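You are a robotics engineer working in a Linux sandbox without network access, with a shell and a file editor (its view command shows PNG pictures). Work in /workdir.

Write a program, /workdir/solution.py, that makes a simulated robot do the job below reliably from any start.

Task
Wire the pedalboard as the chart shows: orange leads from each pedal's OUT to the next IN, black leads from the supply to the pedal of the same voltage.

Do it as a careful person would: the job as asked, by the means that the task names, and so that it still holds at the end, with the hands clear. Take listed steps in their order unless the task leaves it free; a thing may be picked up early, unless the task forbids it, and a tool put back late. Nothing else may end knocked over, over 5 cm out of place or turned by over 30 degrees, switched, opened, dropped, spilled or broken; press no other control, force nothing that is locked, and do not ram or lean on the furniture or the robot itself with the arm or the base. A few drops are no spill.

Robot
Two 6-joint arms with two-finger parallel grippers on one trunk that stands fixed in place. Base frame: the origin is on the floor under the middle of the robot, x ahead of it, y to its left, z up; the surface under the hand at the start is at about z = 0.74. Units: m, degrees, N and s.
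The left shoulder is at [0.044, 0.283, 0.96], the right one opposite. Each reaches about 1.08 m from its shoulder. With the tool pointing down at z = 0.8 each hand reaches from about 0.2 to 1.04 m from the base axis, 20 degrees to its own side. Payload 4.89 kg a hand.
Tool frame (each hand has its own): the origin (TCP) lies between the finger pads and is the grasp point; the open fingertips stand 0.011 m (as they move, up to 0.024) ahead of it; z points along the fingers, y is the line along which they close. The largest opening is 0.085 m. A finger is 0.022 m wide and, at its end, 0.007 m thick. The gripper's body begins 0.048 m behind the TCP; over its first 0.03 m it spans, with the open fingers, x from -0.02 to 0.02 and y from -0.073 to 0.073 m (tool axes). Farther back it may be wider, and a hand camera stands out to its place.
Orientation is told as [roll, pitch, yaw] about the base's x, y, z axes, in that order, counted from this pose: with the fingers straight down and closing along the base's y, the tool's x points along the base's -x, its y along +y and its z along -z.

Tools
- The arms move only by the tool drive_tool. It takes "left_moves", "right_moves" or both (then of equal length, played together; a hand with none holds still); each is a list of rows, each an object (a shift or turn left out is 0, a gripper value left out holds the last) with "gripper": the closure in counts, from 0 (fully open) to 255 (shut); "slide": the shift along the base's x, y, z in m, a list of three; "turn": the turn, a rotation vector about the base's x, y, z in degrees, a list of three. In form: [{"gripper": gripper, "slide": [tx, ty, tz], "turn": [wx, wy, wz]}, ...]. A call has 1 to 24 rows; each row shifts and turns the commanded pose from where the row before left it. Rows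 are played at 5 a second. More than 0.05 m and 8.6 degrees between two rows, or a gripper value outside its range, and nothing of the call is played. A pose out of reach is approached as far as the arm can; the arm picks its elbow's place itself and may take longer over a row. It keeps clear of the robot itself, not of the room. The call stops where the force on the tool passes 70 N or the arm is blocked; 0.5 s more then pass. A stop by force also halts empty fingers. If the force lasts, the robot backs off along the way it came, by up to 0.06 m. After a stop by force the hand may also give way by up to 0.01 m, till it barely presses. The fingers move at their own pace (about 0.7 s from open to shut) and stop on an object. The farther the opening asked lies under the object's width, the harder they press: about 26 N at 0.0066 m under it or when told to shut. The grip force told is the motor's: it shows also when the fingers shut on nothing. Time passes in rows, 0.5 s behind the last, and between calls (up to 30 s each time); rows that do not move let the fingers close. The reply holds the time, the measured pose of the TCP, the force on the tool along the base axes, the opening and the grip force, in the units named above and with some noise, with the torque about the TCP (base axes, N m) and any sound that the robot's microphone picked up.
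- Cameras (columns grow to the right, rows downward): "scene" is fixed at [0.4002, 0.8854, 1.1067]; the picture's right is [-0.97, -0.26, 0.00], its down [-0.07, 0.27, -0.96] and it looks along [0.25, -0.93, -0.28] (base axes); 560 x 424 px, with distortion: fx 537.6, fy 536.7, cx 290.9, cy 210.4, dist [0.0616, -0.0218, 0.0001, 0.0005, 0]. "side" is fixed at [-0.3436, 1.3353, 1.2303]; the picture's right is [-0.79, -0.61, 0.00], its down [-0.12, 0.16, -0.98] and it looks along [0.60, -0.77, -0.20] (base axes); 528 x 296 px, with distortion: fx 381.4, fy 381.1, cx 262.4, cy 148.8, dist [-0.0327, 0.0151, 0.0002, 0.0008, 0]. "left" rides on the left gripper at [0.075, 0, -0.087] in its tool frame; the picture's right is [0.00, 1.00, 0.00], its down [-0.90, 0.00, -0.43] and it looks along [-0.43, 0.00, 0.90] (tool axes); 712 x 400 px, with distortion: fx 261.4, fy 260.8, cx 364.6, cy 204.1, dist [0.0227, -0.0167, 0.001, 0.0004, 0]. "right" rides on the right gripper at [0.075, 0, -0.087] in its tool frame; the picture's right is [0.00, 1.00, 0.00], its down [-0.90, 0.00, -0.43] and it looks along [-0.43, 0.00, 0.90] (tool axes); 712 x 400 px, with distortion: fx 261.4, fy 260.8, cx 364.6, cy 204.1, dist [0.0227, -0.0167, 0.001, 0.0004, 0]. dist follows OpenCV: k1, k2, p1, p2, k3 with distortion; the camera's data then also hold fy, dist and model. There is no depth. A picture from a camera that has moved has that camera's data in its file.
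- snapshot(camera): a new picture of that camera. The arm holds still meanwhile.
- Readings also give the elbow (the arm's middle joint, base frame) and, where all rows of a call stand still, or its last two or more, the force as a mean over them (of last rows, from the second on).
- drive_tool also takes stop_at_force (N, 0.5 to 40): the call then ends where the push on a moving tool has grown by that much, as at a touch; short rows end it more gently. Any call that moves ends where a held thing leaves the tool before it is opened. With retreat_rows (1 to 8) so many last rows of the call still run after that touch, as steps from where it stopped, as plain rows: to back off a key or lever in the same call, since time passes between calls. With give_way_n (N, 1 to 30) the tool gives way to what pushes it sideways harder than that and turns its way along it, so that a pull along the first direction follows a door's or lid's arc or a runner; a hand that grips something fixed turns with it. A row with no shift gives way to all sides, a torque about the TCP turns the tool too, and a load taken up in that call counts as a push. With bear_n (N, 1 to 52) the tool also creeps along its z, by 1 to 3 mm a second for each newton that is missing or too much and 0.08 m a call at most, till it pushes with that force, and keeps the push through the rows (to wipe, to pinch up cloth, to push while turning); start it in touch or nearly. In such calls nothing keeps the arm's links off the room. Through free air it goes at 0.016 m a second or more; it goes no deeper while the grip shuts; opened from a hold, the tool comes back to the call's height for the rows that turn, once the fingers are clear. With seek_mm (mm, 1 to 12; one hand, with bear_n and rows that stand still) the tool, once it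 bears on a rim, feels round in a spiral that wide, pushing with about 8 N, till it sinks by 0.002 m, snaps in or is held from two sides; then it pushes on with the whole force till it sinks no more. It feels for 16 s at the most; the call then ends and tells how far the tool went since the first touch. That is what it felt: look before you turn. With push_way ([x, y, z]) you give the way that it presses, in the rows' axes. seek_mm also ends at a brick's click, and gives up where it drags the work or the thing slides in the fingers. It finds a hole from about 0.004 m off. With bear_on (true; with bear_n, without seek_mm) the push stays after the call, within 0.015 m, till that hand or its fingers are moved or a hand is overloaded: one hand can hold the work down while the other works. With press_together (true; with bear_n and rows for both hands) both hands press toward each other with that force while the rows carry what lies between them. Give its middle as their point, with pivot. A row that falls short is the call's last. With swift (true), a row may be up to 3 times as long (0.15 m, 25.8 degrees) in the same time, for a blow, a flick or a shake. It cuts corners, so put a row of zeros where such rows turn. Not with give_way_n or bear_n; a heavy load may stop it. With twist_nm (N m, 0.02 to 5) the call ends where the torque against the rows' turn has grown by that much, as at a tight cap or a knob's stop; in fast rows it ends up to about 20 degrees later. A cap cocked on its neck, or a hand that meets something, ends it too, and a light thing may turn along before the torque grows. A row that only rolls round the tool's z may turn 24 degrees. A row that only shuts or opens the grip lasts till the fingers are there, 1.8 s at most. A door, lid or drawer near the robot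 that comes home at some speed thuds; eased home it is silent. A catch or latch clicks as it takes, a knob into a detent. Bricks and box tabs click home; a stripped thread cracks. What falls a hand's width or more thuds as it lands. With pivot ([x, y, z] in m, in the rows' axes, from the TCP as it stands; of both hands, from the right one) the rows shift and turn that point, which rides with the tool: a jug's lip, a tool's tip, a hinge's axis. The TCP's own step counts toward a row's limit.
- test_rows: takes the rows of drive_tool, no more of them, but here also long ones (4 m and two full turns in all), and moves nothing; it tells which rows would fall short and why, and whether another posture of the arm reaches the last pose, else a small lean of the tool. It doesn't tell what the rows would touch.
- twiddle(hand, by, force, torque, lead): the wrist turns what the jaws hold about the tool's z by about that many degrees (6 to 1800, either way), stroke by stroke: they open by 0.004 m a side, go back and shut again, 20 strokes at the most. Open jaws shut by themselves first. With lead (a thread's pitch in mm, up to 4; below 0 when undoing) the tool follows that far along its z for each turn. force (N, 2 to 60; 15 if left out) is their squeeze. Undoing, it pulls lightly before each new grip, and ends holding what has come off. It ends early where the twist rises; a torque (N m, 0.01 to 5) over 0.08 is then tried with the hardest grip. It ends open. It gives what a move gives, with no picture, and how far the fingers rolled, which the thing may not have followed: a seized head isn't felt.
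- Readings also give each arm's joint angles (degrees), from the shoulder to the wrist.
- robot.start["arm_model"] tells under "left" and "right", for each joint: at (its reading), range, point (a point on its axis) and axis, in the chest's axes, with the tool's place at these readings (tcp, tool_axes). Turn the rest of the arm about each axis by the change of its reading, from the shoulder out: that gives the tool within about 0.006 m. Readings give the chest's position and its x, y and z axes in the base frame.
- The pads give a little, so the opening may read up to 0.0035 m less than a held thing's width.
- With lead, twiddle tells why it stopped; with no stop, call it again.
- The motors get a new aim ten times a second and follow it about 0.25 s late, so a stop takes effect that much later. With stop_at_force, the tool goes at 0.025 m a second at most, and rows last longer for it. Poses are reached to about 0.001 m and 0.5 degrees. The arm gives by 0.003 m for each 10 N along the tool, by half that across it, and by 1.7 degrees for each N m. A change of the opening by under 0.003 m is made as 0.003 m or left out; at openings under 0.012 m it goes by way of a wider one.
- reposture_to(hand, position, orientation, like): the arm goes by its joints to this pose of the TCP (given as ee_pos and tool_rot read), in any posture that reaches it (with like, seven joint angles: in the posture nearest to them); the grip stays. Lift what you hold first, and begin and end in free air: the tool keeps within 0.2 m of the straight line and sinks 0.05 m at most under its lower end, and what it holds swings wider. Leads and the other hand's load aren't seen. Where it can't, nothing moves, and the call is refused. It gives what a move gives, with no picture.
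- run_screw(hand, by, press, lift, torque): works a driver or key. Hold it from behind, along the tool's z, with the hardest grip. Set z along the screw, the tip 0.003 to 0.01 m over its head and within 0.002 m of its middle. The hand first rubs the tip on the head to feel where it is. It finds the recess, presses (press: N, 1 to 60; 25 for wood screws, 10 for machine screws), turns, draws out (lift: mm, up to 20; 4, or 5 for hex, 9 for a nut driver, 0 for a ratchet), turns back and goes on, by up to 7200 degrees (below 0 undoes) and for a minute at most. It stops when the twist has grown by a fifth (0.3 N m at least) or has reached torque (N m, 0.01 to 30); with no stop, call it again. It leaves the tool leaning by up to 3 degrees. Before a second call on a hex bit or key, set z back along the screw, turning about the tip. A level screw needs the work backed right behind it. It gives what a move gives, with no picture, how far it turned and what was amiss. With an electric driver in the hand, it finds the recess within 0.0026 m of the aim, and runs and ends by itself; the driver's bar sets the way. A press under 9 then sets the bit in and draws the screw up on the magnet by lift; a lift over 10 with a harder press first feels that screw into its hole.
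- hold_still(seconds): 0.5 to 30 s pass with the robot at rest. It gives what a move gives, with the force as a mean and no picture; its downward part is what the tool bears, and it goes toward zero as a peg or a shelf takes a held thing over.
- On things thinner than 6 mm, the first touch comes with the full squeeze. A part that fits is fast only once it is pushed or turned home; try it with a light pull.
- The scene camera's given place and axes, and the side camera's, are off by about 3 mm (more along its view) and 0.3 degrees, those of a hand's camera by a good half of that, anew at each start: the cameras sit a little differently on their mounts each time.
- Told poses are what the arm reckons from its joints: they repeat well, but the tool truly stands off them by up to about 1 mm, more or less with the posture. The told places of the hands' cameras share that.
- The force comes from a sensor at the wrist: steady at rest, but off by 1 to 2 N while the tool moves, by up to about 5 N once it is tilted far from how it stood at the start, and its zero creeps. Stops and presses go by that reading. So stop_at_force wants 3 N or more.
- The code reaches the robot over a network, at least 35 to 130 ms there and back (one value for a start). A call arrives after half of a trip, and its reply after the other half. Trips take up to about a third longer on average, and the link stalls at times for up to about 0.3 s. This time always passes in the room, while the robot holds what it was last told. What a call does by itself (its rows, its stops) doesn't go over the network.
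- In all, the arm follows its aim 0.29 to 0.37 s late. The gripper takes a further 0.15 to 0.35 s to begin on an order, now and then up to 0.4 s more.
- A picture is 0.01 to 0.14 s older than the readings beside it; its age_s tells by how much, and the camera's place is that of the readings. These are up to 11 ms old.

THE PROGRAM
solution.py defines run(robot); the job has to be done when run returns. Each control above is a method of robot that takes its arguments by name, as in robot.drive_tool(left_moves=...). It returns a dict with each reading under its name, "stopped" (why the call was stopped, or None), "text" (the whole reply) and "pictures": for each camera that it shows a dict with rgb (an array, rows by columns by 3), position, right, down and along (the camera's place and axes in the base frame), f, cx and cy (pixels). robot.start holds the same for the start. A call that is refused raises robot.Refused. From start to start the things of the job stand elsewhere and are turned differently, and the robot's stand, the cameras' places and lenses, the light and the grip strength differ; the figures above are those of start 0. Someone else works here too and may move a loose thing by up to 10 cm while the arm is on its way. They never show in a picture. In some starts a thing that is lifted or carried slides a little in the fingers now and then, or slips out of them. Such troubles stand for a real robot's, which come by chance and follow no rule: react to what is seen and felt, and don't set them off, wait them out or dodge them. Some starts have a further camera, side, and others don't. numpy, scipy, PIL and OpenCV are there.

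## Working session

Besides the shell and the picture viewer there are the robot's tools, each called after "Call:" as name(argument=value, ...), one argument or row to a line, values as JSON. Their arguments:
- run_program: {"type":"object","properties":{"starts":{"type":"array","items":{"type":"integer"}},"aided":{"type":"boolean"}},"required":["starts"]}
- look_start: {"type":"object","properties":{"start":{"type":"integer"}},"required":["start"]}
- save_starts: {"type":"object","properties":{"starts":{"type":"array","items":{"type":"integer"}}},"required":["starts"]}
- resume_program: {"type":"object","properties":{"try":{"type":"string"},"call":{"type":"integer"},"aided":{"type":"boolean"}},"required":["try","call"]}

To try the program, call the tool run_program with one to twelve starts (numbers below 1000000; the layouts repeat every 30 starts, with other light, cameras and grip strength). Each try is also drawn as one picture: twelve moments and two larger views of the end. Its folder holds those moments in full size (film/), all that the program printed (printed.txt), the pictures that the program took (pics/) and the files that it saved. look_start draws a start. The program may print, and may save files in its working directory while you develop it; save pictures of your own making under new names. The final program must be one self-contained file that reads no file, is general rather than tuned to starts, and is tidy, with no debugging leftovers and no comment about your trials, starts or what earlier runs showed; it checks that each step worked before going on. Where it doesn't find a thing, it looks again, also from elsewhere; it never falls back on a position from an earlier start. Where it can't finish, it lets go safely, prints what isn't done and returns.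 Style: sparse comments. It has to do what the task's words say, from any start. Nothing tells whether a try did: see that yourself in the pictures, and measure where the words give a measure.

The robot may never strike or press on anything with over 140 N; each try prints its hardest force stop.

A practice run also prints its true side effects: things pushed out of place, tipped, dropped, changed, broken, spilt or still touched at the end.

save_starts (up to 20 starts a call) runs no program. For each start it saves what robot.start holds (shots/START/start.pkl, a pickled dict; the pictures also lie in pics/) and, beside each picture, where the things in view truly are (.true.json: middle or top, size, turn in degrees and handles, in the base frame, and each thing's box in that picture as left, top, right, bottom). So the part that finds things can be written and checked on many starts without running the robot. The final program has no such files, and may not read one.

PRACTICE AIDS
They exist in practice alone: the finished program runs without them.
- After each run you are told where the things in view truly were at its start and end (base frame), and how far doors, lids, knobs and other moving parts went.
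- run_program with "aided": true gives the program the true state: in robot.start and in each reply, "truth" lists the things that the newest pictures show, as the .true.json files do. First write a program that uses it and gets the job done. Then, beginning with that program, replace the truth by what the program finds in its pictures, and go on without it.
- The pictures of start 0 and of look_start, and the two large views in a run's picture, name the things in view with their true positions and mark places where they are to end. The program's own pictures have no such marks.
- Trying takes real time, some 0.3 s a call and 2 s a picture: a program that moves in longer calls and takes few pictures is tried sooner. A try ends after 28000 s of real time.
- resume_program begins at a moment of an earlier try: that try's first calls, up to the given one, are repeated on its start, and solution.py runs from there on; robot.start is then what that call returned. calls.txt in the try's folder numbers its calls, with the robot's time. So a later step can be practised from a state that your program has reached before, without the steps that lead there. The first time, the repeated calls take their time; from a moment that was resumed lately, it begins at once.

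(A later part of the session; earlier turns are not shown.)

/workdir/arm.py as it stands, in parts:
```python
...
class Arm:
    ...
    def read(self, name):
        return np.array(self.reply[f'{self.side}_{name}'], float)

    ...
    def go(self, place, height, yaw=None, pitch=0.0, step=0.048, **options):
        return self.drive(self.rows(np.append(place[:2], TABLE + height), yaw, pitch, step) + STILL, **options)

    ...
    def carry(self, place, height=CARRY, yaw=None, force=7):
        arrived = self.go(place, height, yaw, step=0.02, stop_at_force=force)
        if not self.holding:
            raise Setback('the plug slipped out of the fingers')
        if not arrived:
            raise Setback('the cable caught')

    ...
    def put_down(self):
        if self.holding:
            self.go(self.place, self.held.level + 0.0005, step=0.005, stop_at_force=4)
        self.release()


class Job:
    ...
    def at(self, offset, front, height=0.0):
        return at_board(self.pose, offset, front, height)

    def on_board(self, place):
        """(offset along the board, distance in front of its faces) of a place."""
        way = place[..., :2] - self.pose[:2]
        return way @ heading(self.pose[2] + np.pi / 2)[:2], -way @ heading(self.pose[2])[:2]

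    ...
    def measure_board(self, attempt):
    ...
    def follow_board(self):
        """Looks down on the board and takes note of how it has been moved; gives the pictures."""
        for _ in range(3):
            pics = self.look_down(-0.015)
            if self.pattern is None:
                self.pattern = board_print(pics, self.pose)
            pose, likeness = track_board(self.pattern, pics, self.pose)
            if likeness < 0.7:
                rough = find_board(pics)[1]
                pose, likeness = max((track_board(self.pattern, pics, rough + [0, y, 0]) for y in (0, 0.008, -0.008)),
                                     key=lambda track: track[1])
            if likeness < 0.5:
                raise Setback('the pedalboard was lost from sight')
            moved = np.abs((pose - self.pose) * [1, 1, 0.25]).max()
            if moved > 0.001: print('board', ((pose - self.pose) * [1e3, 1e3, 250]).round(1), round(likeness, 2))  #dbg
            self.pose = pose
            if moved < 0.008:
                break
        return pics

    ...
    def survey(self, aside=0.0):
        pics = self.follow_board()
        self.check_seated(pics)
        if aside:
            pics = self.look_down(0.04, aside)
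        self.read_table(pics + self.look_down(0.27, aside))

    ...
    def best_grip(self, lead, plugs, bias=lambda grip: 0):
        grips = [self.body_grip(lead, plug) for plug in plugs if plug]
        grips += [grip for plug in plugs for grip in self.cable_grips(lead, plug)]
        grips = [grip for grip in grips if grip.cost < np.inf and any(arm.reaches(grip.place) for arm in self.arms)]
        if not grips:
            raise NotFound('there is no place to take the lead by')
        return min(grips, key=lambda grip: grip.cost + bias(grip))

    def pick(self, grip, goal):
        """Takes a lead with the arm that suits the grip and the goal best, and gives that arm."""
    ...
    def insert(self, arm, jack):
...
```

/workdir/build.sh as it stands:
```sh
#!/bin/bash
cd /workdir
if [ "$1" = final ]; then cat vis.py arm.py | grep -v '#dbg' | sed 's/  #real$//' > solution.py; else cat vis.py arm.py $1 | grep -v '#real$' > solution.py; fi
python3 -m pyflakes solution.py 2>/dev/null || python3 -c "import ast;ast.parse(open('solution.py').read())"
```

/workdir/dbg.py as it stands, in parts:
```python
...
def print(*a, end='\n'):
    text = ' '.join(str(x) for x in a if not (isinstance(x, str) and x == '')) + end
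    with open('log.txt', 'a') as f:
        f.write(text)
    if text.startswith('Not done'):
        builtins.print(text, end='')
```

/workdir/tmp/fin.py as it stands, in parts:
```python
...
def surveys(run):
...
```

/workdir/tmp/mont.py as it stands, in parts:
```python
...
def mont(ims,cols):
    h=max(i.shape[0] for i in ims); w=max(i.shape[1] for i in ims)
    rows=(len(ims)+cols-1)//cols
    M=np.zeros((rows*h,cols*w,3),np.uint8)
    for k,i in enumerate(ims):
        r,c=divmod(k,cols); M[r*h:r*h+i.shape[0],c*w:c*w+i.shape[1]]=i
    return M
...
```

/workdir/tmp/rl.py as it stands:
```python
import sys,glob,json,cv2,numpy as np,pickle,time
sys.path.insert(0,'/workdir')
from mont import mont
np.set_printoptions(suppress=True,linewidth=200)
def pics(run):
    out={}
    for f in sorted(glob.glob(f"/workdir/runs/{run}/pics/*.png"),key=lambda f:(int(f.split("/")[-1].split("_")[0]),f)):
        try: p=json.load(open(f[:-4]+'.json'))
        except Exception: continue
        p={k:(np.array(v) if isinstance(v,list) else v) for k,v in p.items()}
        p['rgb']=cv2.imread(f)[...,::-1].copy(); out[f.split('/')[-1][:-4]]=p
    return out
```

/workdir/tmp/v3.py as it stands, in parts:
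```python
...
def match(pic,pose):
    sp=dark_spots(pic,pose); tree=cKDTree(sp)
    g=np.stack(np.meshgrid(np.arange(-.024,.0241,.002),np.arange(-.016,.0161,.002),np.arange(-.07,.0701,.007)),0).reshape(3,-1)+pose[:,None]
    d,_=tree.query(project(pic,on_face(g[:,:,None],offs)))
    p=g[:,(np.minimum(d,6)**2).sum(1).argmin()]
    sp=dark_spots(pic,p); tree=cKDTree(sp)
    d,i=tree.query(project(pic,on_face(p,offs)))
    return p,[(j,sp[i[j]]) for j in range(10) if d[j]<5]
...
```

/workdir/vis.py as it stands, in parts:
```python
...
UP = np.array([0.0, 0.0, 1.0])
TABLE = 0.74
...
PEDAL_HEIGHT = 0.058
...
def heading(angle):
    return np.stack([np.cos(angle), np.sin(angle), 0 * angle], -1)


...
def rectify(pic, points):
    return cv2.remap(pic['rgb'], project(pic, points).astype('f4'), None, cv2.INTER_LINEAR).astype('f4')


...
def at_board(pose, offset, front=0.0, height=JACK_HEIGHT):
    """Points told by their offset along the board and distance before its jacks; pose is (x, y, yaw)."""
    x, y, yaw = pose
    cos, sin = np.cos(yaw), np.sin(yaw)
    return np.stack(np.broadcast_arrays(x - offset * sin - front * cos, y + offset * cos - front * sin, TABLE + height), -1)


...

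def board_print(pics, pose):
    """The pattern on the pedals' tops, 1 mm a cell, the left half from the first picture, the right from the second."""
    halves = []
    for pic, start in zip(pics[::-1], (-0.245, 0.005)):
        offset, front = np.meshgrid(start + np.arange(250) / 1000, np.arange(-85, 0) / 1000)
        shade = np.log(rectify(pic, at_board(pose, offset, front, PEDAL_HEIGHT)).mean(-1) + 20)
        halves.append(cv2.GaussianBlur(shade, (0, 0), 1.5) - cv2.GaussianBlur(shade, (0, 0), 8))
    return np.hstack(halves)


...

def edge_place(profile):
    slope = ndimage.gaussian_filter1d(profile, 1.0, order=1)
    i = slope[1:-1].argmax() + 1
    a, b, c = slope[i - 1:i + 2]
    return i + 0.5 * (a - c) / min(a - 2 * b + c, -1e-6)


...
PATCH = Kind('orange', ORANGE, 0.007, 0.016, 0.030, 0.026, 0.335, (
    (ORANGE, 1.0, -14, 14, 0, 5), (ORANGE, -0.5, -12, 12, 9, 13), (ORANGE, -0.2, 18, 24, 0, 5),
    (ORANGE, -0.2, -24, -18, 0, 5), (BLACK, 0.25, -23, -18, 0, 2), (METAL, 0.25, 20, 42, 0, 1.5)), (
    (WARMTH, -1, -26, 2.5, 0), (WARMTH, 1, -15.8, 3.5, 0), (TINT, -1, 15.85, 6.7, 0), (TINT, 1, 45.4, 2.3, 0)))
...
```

View /workdir/tmp/a.png

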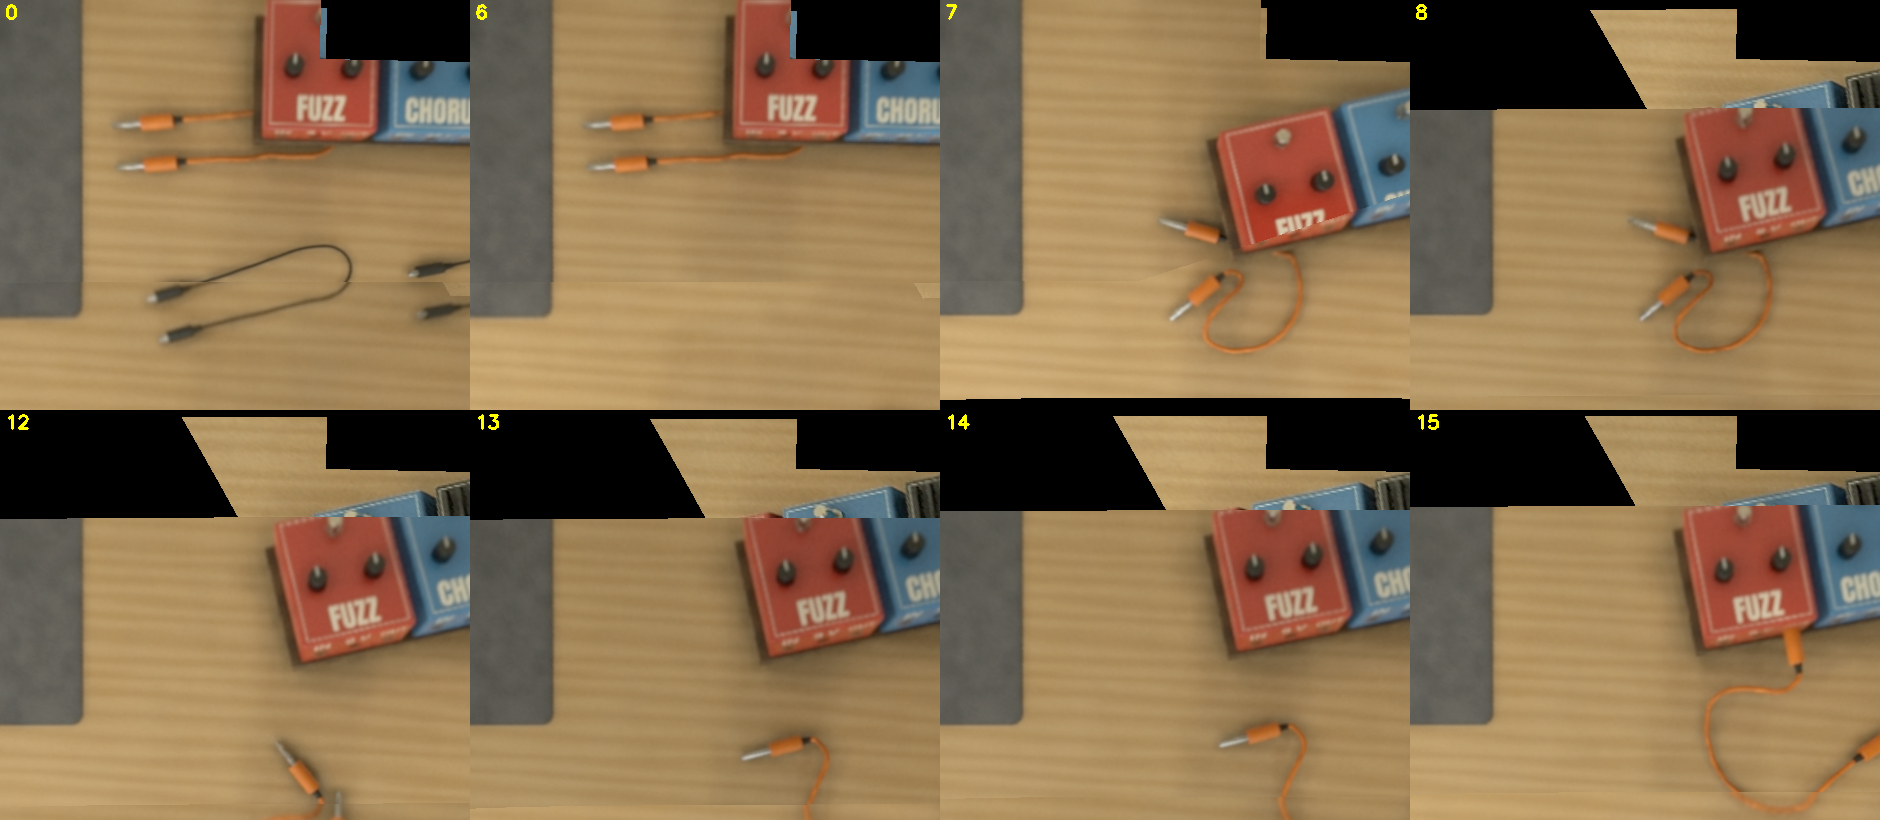

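```bash
cd /workdir && cp vis.py tmp/vis_v3.py && cp arm.py tmp/arm_v3.py && python3 - <<'E'
import re
s=open('vis.py').read()
old=s[s.index("def board_print"):s.index("def edge_place")]
new='''def board_print(pics, pose, margin=0):
    """The pattern on the pedals' tops, 1 mm a cell, the left half from the first picture, the right from the second."""
    halves = []
    for pic, cells in zip(pics[::-1], (np.arange(-245 - margin, 5), np.arange(5, 255 + margin))):
        offset, front = np.meshgrid(cells / 1000, np.arange(-85 - margin, margin) / 1000)
        shade = np.log(rectify(pic, at_board(pose, offset, front, PEDAL_HEIGHT)).mean(-1) + 20)
        halves.append(cv2.GaussianBlur(shade, (0, 0), 1.5) - cv2.GaussianBlur(shade, (0, 0), 8))
    return np.hstack(halves)


def search_board(pattern, pics, pose):
    """Roughly the pose, within 0.11 m and 20 degrees of this one, at which the board's tops show the pattern."""
    margin, matches = 110, []
    for yaw in pose[2] + np.radians(np.arange(-20, 20.1, 0.8)):
        turned = np.append(pose[:2], yaw)
        _, likeness, _, cell = cv2.minMaxLoc(
            cv2.matchTemplate(board_print(pics, turned, margin), pattern, cv2.TM_CCOEFF_NORMED))
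        matches.append((likeness, np.append(at_board(turned, *(np.array(cell) - margin) / 1000)[:2], yaw)))
    return max(matches, key=lambda match: match[0])[1]


def track_board(pattern, pics, pose):
    """The pose near this one at which the board's tops show the pattern, and how alike they then are."""
    steps = np.diag([0.001, 0.001, 0.004])
    for _ in range(8):
        seen = board_print(pics, pose)
        slopes = np.array([(board_print(pics, pose + step) - board_print(pics, pose - step)).ravel() / 2 for step in steps])
        change = np.linalg.lstsq(slopes.T, (pattern - seen).ravel(), rcond=None)[0]
        pose = pose + change @ steps
        if np.abs(change).max() < 0.1:
            break
    return pose, np.corrcoef(pattern.ravel(), seen.ravel())[0, 1]


'''
s=s.replace(old,new); open('vis.py','w').write(s)
s=open('arm.py').read()
old=s[s.index("            if likeness < 0.7:"):s.index("            if likeness < 0.5:")]
new='''            if likeness < 0.92:
                pose, likeness = track_board(self.pattern, pics, search_board(self.pattern, pics, self.pose))
'''
s=s.replace(old,new); open('arm.py','w').write(s)
E
cat > tmp/tb.py <<'E'
import sys
sys.path.insert(0,'/workdir/tmp')
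from fin import *
for run,pose in (('017_start64',np.array([0.6927,-0.0276,-0.0363])),('017_start66',np.array([0.7312,-0.0458,-0.0235]))):
    _,sv,P=surveys(run)
    pat=board_print(sv[0][:2],pose)
    for i,s in enumerate(sv):
        t=time.time()
        p,l=track_board(pat,s[:2],pose); tag=''
        if l<0.92:
            tag=f'search from {l:.2f}'
            p,l=track_board(pat,s[:2],search_board(pat,s[:2],pose))
        if np.abs(p-pose).max()>0.001 or tag: print(run,i,((p-pose)*[1e3,1e3,250]).round(1),round(l,2),tag,round(time.time()-t,1))
        pose=p
E
python3 tmp/tb.py
```

```text
017_start64 4 [-0.1 -0.2 -0.3] 0.99  0.1
017_start64 6 [ 10.3   3.5 -10.3] 0.99 search from 0.70 2.2
017_start64 7 [ 2.8  0.8 -2.4] 0.99  0.1
017_start64 10 [ 0.2 -0.1  0.3] 0.99  0.1
017_start64 11 [ 0.1  0.1 -0.4] 0.99  0.1
017_start64 12 [-0.  -0.1  0.3] 0.99  0.1
017_start64 13 [ 0.3 -0.1 -0.3] 0.99  0.1
017_start64 15 [0.2 0.1 0.3] 0.99  0.1
017_start64 17 [0.2 0.  0.5] 0.99  0.1
017_start66 7 [-47.6 -32.4  64.4] 0.63 search from -0.11 2.0
017_start66 8 [ 1.   1.2 -2.4] 0.66 search from 0.66 1.7
017_start66 9 [-0.1 -0.1 -0. ] 0.65 search from 0.65 1.5
017_start66 10 [ 0.2 -0.  -0. ] 0.66 search from 0.66 1.6
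017_start66 11 [-0.2  0.   0. ] 0.66 search from 0.66 1.6
017_start66 12 [ 0.   0.  -0.2] 0.67 search from 0.67 1.6
017_start66 13 [ 2.8  1.3 -2.6] 0.66 search from 0.66 1.6
017_start66 14 [ 2.3  1.3 -2.9] 0.7 search from 0.70 1.4
017_start66 15 [-4.3  0.1 -3.2] 0.97  0.2
017_start66 21 [ 0.4 -0.3  0.5] 0.98  0.0
017_start66 23 [ 1.6 -0.3  1.5] 0.98  0.1
017_start66 28 [ 0.1 -0.  -0.5] 0.98  0.0
017_start66 29 [-0.1  0.1  0.3] 0.98  0.0
017_start66 31 [0.1 0.1 0.3] 0.98  0.0
017_start66 32 [-0.4  0.1 -0.6] 0.98  0.0
```

```bash
cd /workdir && cat > tmp/tb2.py <<'E'
import sys
sys.path.insert(0,'/workdir/tmp')
from fin import *
run,pose=('017_start66',np.array([0.7312,-0.0458,-0.0235]))
_,sv,P=surveys(run)
pat=board_print(sv[0][:2],pose)
ims=[]
def rgbp(pics,pose):
    h=[]
    for pic, cells in zip(pics[::-1], (np.arange(-275, 5), np.arange(5, 285))):
        offset, front = np.meshgrid(cells / 1000, np.arange(-140, 30) / 1000)
        h.append(rectify(pic, at_board(pose, offset, front, PEDAL_HEIGHT)))
    return cv2.resize(np.hstack(h)[:,::-1,::-1].astype('u1'),None,fx=1.6,fy=1.6)
for i in (0,7,8,12,14,15):
    s=sv[i]
    p,l=track_board(pat,s[:2],search_board(pat,s[:2],pose)); pose=p
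    print(i,p,l)
    ims.append(rgbp(s[:2],p))
cv2.imwrite('tmp/a.png',mont(ims,2))
E
python3 tmp/tb2.py
```

```text
0 [ 0.7312 -0.0458 -0.0235] 1.0
7 [ 0.68365533 -0.07822117  0.23390142] 0.6267286474143205
8 [ 0.68469012 -0.07696806  0.22426581] 0.6566093721977193
12 [ 0.68463882 -0.07700235  0.22301733] 0.6698309106003195
14 [ 0.68974255 -0.07440776  0.20106278] 0.7036657382959869
15 [ 0.68544698 -0.0743528   0.18811219] 0.9736523806262615
```

View /workdir/tmp/a.png

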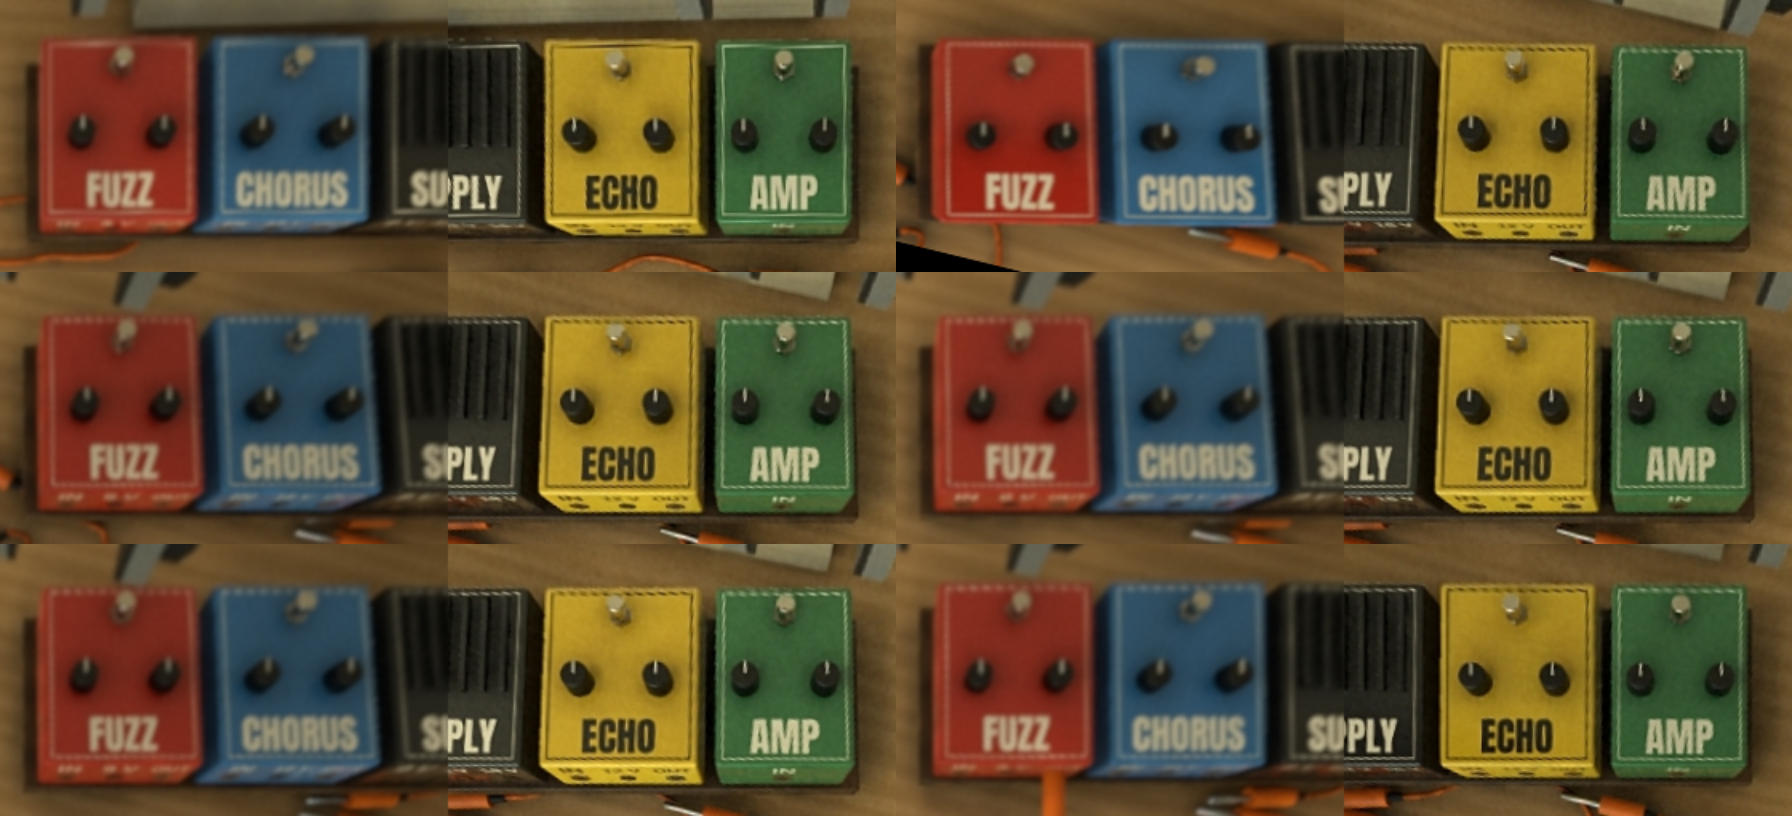

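```bash
cd /workdir && cat > exp5.py <<'E'

WHICH, ELEV, AZ = 'near', 42, 0

def run(robot):
    job = Job(robot)
    job.measure_board(0)
    job.survey()
    start = job.pose.copy()
    def under(lead):
        o, f = job.on_board(lead.cable)
        return int(((abs(o - 0.006) < 0.256) & (f < 0.009)).sum())
    print([under(l) for l in job.leads[PATCH]], end=' ')
    lead = max(job.leads[PATCH], key=under)
    grip = job.best_grip(lead, lead.ends, lambda grip: (-5 if WHICH == 'near' else 5) * job.on_board(grip.place)[1])
    arm = job.pick(grip, grip.place)
    arm.carry(arm.place, 0.04)
    rest = arm.read('ft_force')
    o, f = job.on_board(arm.place)
    root = job.at(0.262, min(f, 0.01))
    way = np.cos(np.radians(ELEV)) * heading(job.pose[2] + np.radians(90 + AZ)) + np.sin(np.radians(ELEV)) * UP
    d = np.linalg.norm(arm.place - root) - 0.01
    log = []
    while d < 0.41 and arm.holding:
        p = root + d * way
        arm.go(p, p[2] - TABLE, step=0.006, stop_at_force=20)
        f = np.linalg.norm(arm.read('ft_force') - rest)
        log.append(f'{f:.0f}')
        if f > 24:
            break
        d += 0.02
    print(' F', *log, f'w{arm.width*1e3:.1f}', end=' ')
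    o, f = job.on_board(arm.place)
    arm.go(job.at(0.38, f + 0.03), 0.09, step=0.02)
    arm.put_down()
    job.survey()
    print(((job.pose - start) * [1e3, 1e3, 57]).round(1), [under(l) for l in job.leads[PATCH]])
E
./build.sh exp5.py
```

```text
(no output)
```

Call:
run_program(
  starts=[4,6,7,9,29,22,36,21],
)

```text
start 4: the program ran to its end; ended at 80 s after 58 calls; force stops 0; side effects: none; picture: runs/018_start4/film.png
truly, at the start (base frame, m): patch lead middle [0.746, 0.256, 0.743]; patch plug middle [0.675, 0.351, 0.747], turned 34.0 degrees; patch plug middle [0.713, 0.37, 0.747], turned -155.0 degrees; patch lead middle [0.648, -0.039, 0.743]; patch plug middle [0.597, 0.068, 0.747], turned 23.0 degrees; patch plug middle [0.638, 0.08, 0.747], turned 159.0 degrees; patch lead middle [0.635, -0.354, 0.743]; patch plug middle [0.597, -0.241, 0.747], turned 16.0 degrees; patch plug middle [0.639, -0.235, 0.747], turned 155.0 degrees; power lead middle [0.56, 0.284, 0.743]; power plug middle [0.537, 0.39, 0.746], turned 27.0 degrees; power plug middle [0.579, 0.391, 0.746], turned 7.0 degrees; power lead middle [0.47, -0.029, 0.743]; power plug middle [0.488, 0.078, 0.746], turned 6.0 degrees; power plug middle [0.527, 0.064, 0.746], turned -15.0 degrees; power lead middle [0.474, -0.245, 0.743]
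truly, at the end (base frame, m): patch lead middle [0.751, 0.287, 0.776]; patch plug middle [0.662, 0.361, 0.749], turned -25.0 degrees; patch plug middle [0.859, 0.368, 0.748], turned -35.0 degrees; patch lead middle [0.648, -0.039, 0.743]; patch plug middle [0.597, 0.068, 0.747], turned 28.0 degrees; patch plug middle [0.638, 0.08, 0.747], turned -175.0 degrees; patch lead middle [0.635, -0.354, 0.743]; patch plug middle [0.597, -0.241, 0.747], turned 16.0 degrees; patch plug middle [0.639, -0.235, 0.747], turned 155.0 degrees; power lead middle [0.56, 0.284, 0.743]; power plug middle [0.537, 0.39, 0.746], turned 27.0 degrees; power plug middle [0.579, 0.391, 0.746], turned 7.0 degrees; power lead middle [0.47, -0.029, 0.743]; power plug middle [0.488, 0.078, 0.746], turned 6.0 degrees; power plug middle [0.527, 0.064, 0.746], turned -15.0 degrees; power lead middle [0.474, -0.245, 0.743]
[ 0.6924 -0.0268 -0.037 ] [ 0.6933 -0.0277 -0.0366] (19, 17) [[-0.0, 0.0005, 0.0018], [0.0006, 0.0012, -0.001]]
[0, 5, 0]  l@37,3,118 c0.0     F 4 6 8 9 8 8 7 7 2 3 2 3 3 3 3 2 w14.1 board [-1.7 -0.2  1.7] 0.99
[-1.7 -0.2  0.4] [0, 2, 0]

start 6: the program ran to its end; ended at 82 s after 59 calls; force stops 0; side effects: none; picture: runs/018_start6/film.png
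truly, at the start (base frame, m): patch lead middle [0.745, 0.209, 0.743]; patch plug middle [0.714, 0.324, 0.747], turned 171.0 degrees; patch plug middle [0.756, 0.327, 0.747], turned 173.0 degrees; patch lead middle [0.671, -0.16, 0.743]; patch plug middle [0.653, -0.047, 0.747], turned 14.0 degrees; patch plug middle [0.695, -0.047, 0.747], turned 83.0 degrees; patch lead middle [0.671, -0.35, 0.745]; patch plug middle [0.655, -0.232, 0.747], turned -122.0 degrees; patch plug middle [0.697, -0.234, 0.747], turned 38.0 degrees; power lead middle [0.595, 0.198, 0.743]; power plug middle [0.545, 0.295, 0.746], turned 43.0 degrees; power plug middle [0.585, 0.306, 0.746], turned 22.0 degrees; power lead middle [0.608, -0.064, 0.743]; power plug middle [0.567, 0.037, 0.746], turned 38.0 degrees; power plug middle [0.608, 0.045, 0.746], turned 28.0 degrees; power lead middle [0.643, -0.341, 0.742]
truly, at the end (base frame, m): patch lead middle [0.744, 0.257, 0.774]; patch plug middle [0.743, 0.359, 0.747], turned -166.0 degrees; patch plug middle [0.825, 0.308, 0.747], turned 130.0 degrees; patch lead middle [0.671, -0.159, 0.743]; patch plug middle [0.653, -0.047, 0.747], turned 9.0 degrees; patch plug middle [0.695, -0.046, 0.747], turned 160.0 degrees; patch lead middle [0.671, -0.35, 0.745]; patch plug middle [0.655, -0.232, 0.747], turned -100.0 degrees; patch plug middle [0.696, -0.234, 0.747], turned 14.0 degrees; power lead middle [0.595, 0.198, 0.743]; power plug middle [0.545, 0.295, 0.746], turned 43.0 degrees; power plug middle [0.585, 0.306, 0.746], turned 22.0 degrees; power lead middle [0.608, -0.064, 0.743]; power plug middle [0.567, 0.037, 0.746], turned 38.0 degrees; power plug middle [0.608, 0.045, 0.746], turned 28.0 degrees; power lead middle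 [0.643, -0.341, 0.742]
[ 0.732  -0.0481 -0.0232] [ 0.7312 -0.0465 -0.0243] (19, 17) [[-0.0005, -0.0004, -0.0024], [-0.0005, 0.0006, -0.0007]]
[0, 0, 5]  l@36,2,96 c0.0     F 2 0 8 8 8 7 7 17 19 14 21 14 18 21 21 5 w13.7 board [  7.6  87.4 -29.8] 0.82
board [-0.7 -2.4  0.8] 0.76
[ 6.9 85.  -6.6] [1, 0, 5]

start 7: the program ran to its end; ended at 86 s after 61 calls; force stops 0; side effects: none; picture: runs/018_start7/film.png
truly, at the start (base frame, m): patch lead middle [0.679, 0.249, 0.743]; patch plug middle [0.648, 0.364, 0.747], turned 6.0 degrees; patch plug middle [0.69, 0.368, 0.747], turned 170.0 degrees; patch lead middle [0.553, -0.001, 0.744]; patch plug middle [0.545, 0.118, 0.747], turned 179.0 degrees; patch plug middle [0.586, 0.114, 0.747], turned 173.0 degrees; patch lead middle [0.55, -0.265, 0.743]; patch plug middle [0.548, -0.147, 0.747], turned -1.0 degrees; patch plug middle [0.589, -0.153, 0.747], turned 137.0 degrees; power lead middle [0.489, 0.171, 0.743]; power plug middle [0.421, 0.256, 0.746], turned 48.0 degrees; power plug middle [0.458, 0.275, 0.746], turned 84.0 degrees; power lead middle [0.507, 0.042, 0.743]; power plug middle [0.423, 0.111, 0.746], turned 42.0 degrees; power plug middle [0.456, 0.138, 0.746], turned -155.0 degrees; power lead middle [0.445, -0.196, 0.743]
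truly, at the end (base frame, m): patch lead middle [0.629, 0.333, 0.754]; patch plug middle [0.565, 0.398, 0.747], turned -148.0 degrees; patch plug middle [0.733, 0.403, 0.747], turned 117.0 degrees; patch lead middle [0.553, -0.001, 0.744]; patch plug middle [0.545, 0.118, 0.747], turned 179.0 degrees; patch plug middle [0.586, 0.114, 0.747], turned 173.0 degrees; patch lead middle [0.55, -0.265, 0.743]; patch plug middle [0.548, -0.147, 0.747], turned -1.0 degrees; patch plug middle [0.589, -0.153, 0.747], turned 137.0 degrees; power lead middle [0.489, 0.171, 0.743]; power plug middle [0.421, 0.256, 0.746], turned 48.0 degrees; power plug middle [0.458, 0.275, 0.746], turned 84.0 degrees; power lead middle [0.507, 0.042, 0.743]; power plug middle [0.423, 0.111, 0.746], turned 42.0 degrees; power plug middle [0.456, 0.138, 0.746], turned -155.0 degrees; power lead middle [0.445, -0.196, 0.743]
[ 0.6257 -0.0057  0.0128] [ 0.6271 -0.0063  0.0101] (18, 16) [[0.0006, -0.0016, 0.0021], [-0.0016, 0.0004, -0.0002]]
[0, 15, 0]  l@36,-2,96 c0.0     F 5 6 7 6 8 8 7 7 7 8 6 4 4 4 3 4 w13.5 [-0.4  0.4  0.1] [0, 0, 0]

start 9: the program ran to its end; ended at 86 s after 65 calls; force stops 0; side effects: none; picture: runs/018_start9/film.png
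truly, at the start (base frame, m): patch lead middle [0.666, 0.144, 0.743]; patch plug middle [0.707, 0.255, 0.747], turned -27.0 degrees; patch plug middle [0.743, 0.234, 0.747], turned -28.0 degrees; patch lead middle [0.624, -0.13, 0.743]; patch plug middle [0.604, -0.013, 0.747], turned 11.0 degrees; patch plug middle [0.646, -0.013, 0.747], turned 141.0 degrees; patch lead middle [0.638, -0.365, 0.743]; patch plug middle [0.593, -0.255, 0.747], turned 21.0 degrees; patch plug middle [0.634, -0.246, 0.747], turned 155.0 degrees; power lead middle [0.515, 0.093, 0.742]; power plug middle [0.462, 0.166, 0.746], turned 25.0 degrees; power plug middle [0.504, 0.171, 0.746], turned 12.0 degrees; power lead middle [0.571, -0.058, 0.742]; power plug middle [0.526, 0.034, 0.746], turned 169.0 degrees; power plug middle [0.563, 0.053, 0.746], turned 40.0 degrees; power lead middle [0.417, -0.244, 0.743]
truly, at the end (base frame, m): patch lead middle [0.718, 0.199, 0.771]; patch plug middle [0.68, 0.269, 0.747], turned -130.0 degrees; patch plug middle [0.759, 0.288, 0.747], turned 144.0 degrees; patch lead middle [0.624, -0.13, 0.743]; patch plug middle [0.604, -0.013, 0.747], turned 11.0 degrees; patch plug middle [0.646, -0.013, 0.747], turned 141.0 degrees; patch lead middle [0.638, -0.365, 0.743]; patch plug middle [0.593, -0.255, 0.747], turned 21.0 degrees; patch plug middle [0.634, -0.246, 0.747], turned 155.0 degrees; power lead middle [0.515, 0.093, 0.742]; power plug middle [0.462, 0.166, 0.746], turned 25.0 degrees; power plug middle [0.504, 0.171, 0.746], turned 12.0 degrees; power lead middle [0.571, -0.058, 0.742]; power plug middle [0.526, 0.034, 0.746], turned 169.0 degrees; power plug middle [0.563, 0.053, 0.746], turned 40.0 degrees; power lead middle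 [0.417, -0.244, 0.743]
[ 0.6881 -0.1193  0.0257] [ 0.6877 -0.1175  0.0277] (19, 16) [[0.0001, -0.0, 0.001], [-0.0001, -0.0002, -0.0019]]
[8, 0, 0]  l@36,-2,60 c0.0     F 1 0 1 1 1 0 1 1 4 8 9 10 1 0 0 0 w14.0 board [ 8.9  4.6 -9.9] 0.98
[ 8.8  4.4 -2.2] [0, 0, 0]

start 29: the program ran to its end; ended at 79 s after 56 calls; force stops 0; side effects: none; picture: runs/018_start29/film.png
truly, at the start (base frame, m): patch lead middle [0.665, 0.211, 0.743]; patch plug middle [0.601, 0.311, 0.747], turned 44.0 degrees; patch plug middle [0.64, 0.327, 0.747], turned 174.0 degrees; patch lead middle [0.579, -0.11, 0.743]; patch plug middle [0.554, 0.006, 0.747], turned 10.0 degrees; patch plug middle [0.596, 0.007, 0.747], turned 144.0 degrees; patch lead middle [0.571, -0.349, 0.743]; patch plug middle [0.539, -0.234, 0.747], turned 13.0 degrees; patch plug middle [0.581, -0.23, 0.747], turned 147.0 degrees; power lead middle [0.475, 0.168, 0.743]; power plug middle [0.429, 0.266, 0.746], turned 40.0 degrees; power plug middle [0.469, 0.276, 0.746], turned 20.0 degrees; power lead middle [0.468, -0.215, 0.743]; power plug middle [0.43, -0.113, 0.746], turned 19.0 degrees; power plug middle [0.471, -0.106, 0.746], turned 147.0 degrees; power lead middle [0.452, -0.333, 0.743]
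truly, at the end (base frame, m): patch lead middle [0.662, 0.249, 0.775]; patch plug middle [0.575, 0.317, 0.748], turned -46.0 degrees; patch plug middle [0.743, 0.354, 0.748], turned -13.0 degrees; patch lead middle [0.579, -0.11, 0.743]; patch plug middle [0.554, 0.006, 0.747], turned 10.0 degrees; patch plug middle [0.596, 0.007, 0.747], turned 144.0 degrees; patch lead middle [0.571, -0.349, 0.743]; patch plug middle [0.539, -0.234, 0.747], turned 13.0 degrees; patch plug middle [0.581, -0.23, 0.747], turned 147.0 degrees; power lead middle [0.475, 0.168, 0.743]; power plug middle [0.429, 0.266, 0.746], turned 40.0 degrees; power plug middle [0.469, 0.276, 0.746], turned 20.0 degrees; power lead middle [0.468, -0.215, 0.743]; power plug middle [0.43, -0.113, 0.746], turned 19.0 degrees; power plug middle [0.471, -0.106, 0.746], turned 147.0 degrees; power lead middle [0.452, -0.333, 0.743]
[ 0.6272 -0.0705  0.0138] [ 0.6265 -0.072   0.0144] (19, 16) [[0.0, -0.0009, -0.0027], [-0.0004, -0.0017, -0.0]]
[0, 0, 5]  l@37,2,114 c0.0     F 5 7 7 8 7 7 7 6 4 4 3 4 4 4 4 3 w13.9 board [-2.2 -0.1  2.3] 0.99
[-2.2 -0.1  0.5] [0, 0, 0]

start 22: the program ran to its end; ended at 85 s after 59 calls; force stops 0; side effects: none; picture: runs/018_start22/film.png
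truly, at the start (base frame, m): patch lead middle [0.677, 0.111, 0.743]; patch plug middle [0.603, 0.203, 0.747], turned 168.0 degrees; patch plug middle [0.639, 0.223, 0.747], turned 43.0 degrees; patch lead middle [0.606, -0.201, 0.743]; patch plug middle [0.595, -0.081, 0.747], turned -8.0 degrees; patch plug middle [0.636, -0.091, 0.747], turned 35.0 degrees; patch lead middle [0.623, -0.412, 0.744]; patch plug middle [0.602, -0.295, 0.747], turned 178.0 degrees; patch plug middle [0.646, -0.295, 0.747], turned 178.0 degrees; power lead middle [0.541, 0.228, 0.743]; power plug middle [0.54, 0.337, 0.746], turned 14.0 degrees; power plug middle [0.581, 0.329, 0.746], turned -5.0 degrees; power lead middle [0.522, -0.055, 0.743]; power plug middle [0.558, 0.048, 0.746], turned -4.0 degrees; power plug middle [0.594, 0.027, 0.746], turned -24.0 degrees; power lead middle [0.566, -0.355, 0.743]
truly, at the end (base frame, m): patch lead middle [0.715, 0.24, 0.75]; patch plug middle [0.641, 0.307, 0.747], turned 26.0 degrees; patch plug middle [0.672, 0.333, 0.747], turned -150.0 degrees; patch lead middle [0.606, -0.201, 0.743]; patch plug middle [0.595, -0.081, 0.747], turned -8.0 degrees; patch plug middle [0.636, -0.091, 0.747], turned 35.0 degrees; patch lead middle [0.623, -0.412, 0.744]; patch plug middle [0.602, -0.295, 0.747], turned 178.0 degrees; patch plug middle [0.646, -0.295, 0.747], turned 178.0 degrees; power lead middle [0.541, 0.228, 0.743]; power plug middle [0.54, 0.337, 0.746], turned 14.0 degrees; power plug middle [0.581, 0.329, 0.746], turned -5.0 degrees; power lead middle [0.522, -0.055, 0.743]; power plug middle [0.558, 0.048, 0.746], turned -4.0 degrees; power plug middle [0.594, 0.027, 0.746], turned -24.0 degrees; power lead middle [0.566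, -0.355, 0.743]
[ 0.6955 -0.0786  0.02  ] [ 0.6967 -0.0802  0.0233] (19, 16) [[-0.0008, -0.0014, 0.0018], [0.0009, 0.002, -0.0006]]
[0, 0, 6]  l@27,8,121 c0.0     F 6 8 9 11 11 11 10 9 10 9 1 1 1 1 1 1 1 w14.1 board [ 2.8  1.9 -4.4] 0.99
[ 2.8  1.9 -1. ] [0, 0, 0]

start 36: the program ran to its end; ended at 85 s after 59 calls; force stops 0; side effects: none; picture: runs/018_start36/film.png
truly, at the start (base frame, m): patch lead middle [0.745, 0.209, 0.743]; patch plug middle [0.714, 0.324, 0.747], turned 171.0 degrees; patch plug middle [0.756, 0.327, 0.747], turned 173.0 degrees; patch lead middle [0.671, -0.16, 0.743]; patch plug middle [0.653, -0.047, 0.747], turned 14.0 degrees; patch plug middle [0.695, -0.047, 0.747], turned 83.0 degrees; patch lead middle [0.671, -0.35, 0.745]; patch plug middle [0.655, -0.232, 0.747], turned -122.0 degrees; patch plug middle [0.697, -0.234, 0.747], turned 38.0 degrees; power lead middle [0.595, 0.198, 0.743]; power plug middle [0.545, 0.295, 0.746], turned 43.0 degrees; power plug middle [0.585, 0.306, 0.746], turned 22.0 degrees; power lead middle [0.608, -0.064, 0.743]; power plug middle [0.567, 0.037, 0.746], turned 38.0 degrees; power plug middle [0.608, 0.045, 0.746], turned 28.0 degrees; power lead middle [0.643, -0.341, 0.742]
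truly, at the end (base frame, m): patch lead middle [0.745, 0.261, 0.773]; patch plug middle [0.701, 0.344, 0.747], turned 28.0 degrees; patch plug middle [0.824, 0.313, 0.747], turned 143.0 degrees; patch lead middle [0.671, -0.159, 0.743]; patch plug middle [0.653, -0.047, 0.747], turned 7.0 degrees; patch plug middle [0.695, -0.046, 0.747], turned 4.0 degrees; patch lead middle [0.673, -0.348, 0.744]; patch plug middle [0.655, -0.232, 0.747], turned 179.0 degrees; patch plug middle [0.693, -0.231, 0.747], turned 168.0 degrees; power lead middle [0.595, 0.198, 0.743]; power plug middle [0.545, 0.295, 0.746], turned 43.0 degrees; power plug middle [0.585, 0.306, 0.746], turned 22.0 degrees; power lead middle [0.608, -0.064, 0.743]; power plug middle [0.567, 0.037, 0.746], turned 38.0 degrees; power plug middle [0.608, 0.045, 0.746], turned 28.0 degrees; power lead middle [0.643, -0.341, 0.742]
[ 0.7321 -0.0455 -0.0265] [ 0.7308 -0.0471 -0.0239] (19, 17) [[-0.0005, -0.0012, -0.0008], [-0.0014, 0.0006, -0.0006]]
[0, 0, 6]  l@36,3,96 c0.0     F 2 1 8 9 8 7 8 15 18 18 17 17 16 20 18 15 w13.6 board [  8.6  92.3 -30.3] 0.75
board [-0.8 -2.7  1.8] 0.73
[ 7.8 89.6 -6.5] [0, 0, 29]

start 21: the program ran to its end; ended at 77 s after 63 calls; force stops 0; side effects: none; picture: runs/018_start21/film.png
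truly, at the start (base frame, m): patch lead middle [0.724, 0.201, 0.743]; patch plug middle [0.701, 0.318, 0.747], turned 9.0 degrees; patch plug middle [0.744, 0.319, 0.747], turned 147.0 degrees; patch lead middle [0.755, -0.121, 0.743]; patch plug middle [0.708, -0.011, 0.747], turned -177.0 degrees; patch plug middle [0.749, -0.002, 0.747], turned -170.0 degrees; patch lead middle [0.699, -0.404, 0.743]; patch plug middle [0.705, -0.286, 0.747], turned -5.0 degrees; patch plug middle [0.746, -0.295, 0.747], turned 133.0 degrees; power lead middle [0.591, 0.125, 0.743]; power plug middle [0.576, 0.232, 0.746], turned 24.0 degrees; power plug middle [0.618, 0.23, 0.746], turned 3.0 degrees; power lead middle [0.631, -0.098, 0.743]; power plug middle [0.615, 0.009, 0.746], turned 24.0 degrees; power plug middle [0.657, 0.007, 0.746], turned 3.0 degrees; power lead middle [0.59, -0.324, 0.743]
truly, at the end (base frame, m): patch lead middle [0.724, 0.201, 0.743]; patch plug middle [0.701, 0.318, 0.747], turned 9.0 degrees; patch plug middle [0.744, 0.319, 0.747], turned 139.0 degrees; patch lead middle [0.733, 0.101, 0.746]; patch plug middle [0.73, 0.25, 0.747], turned 5.0 degrees; patch plug middle [0.661, 0.139, 0.747], turned -130.0 degrees; patch lead middle [0.699, -0.404, 0.743]; patch plug middle [0.705, -0.286, 0.747], turned -5.0 degrees; patch plug middle [0.746, -0.295, 0.747], turned 133.0 degrees; power lead middle [0.591, 0.125, 0.743]; power plug middle [0.576, 0.232, 0.746], turned 24.0 degrees; power plug middle [0.618, 0.23, 0.746], turned 3.0 degrees; power lead middle [0.631, -0.098, 0.743]; power plug middle [0.615, 0.009, 0.746], turned 24.0 degrees; power plug middle [0.657, 0.007, 0.746], turned 3.0 degrees; power lead middle [0.59, -0.324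, 0.743]
[ 0.7871 -0.067   0.005 ] [ 0.7857 -0.0677  0.0054] (19, 17) [[-0.0001, -0.0009, -0.0017], [-0.0023, -0.0008, 0.0034]]
[0, 12, 0]  r@5,8,103 c0.0     F 1 1 1 1 0 1 0 1 1 1 w13.5 [-0.8 -0.1  0. ] [0, 0, 0]
```

```bash
cd /workdir && sed -i "s/WHICH, ELEV, AZ = 'near', 42, 0/WHICH, ELEV, AZ = 'far', 45, 0/; s/if f > 24:/if f > 14:/" exp5.py && ./build.sh exp5.py
```

```text
(no output)
```

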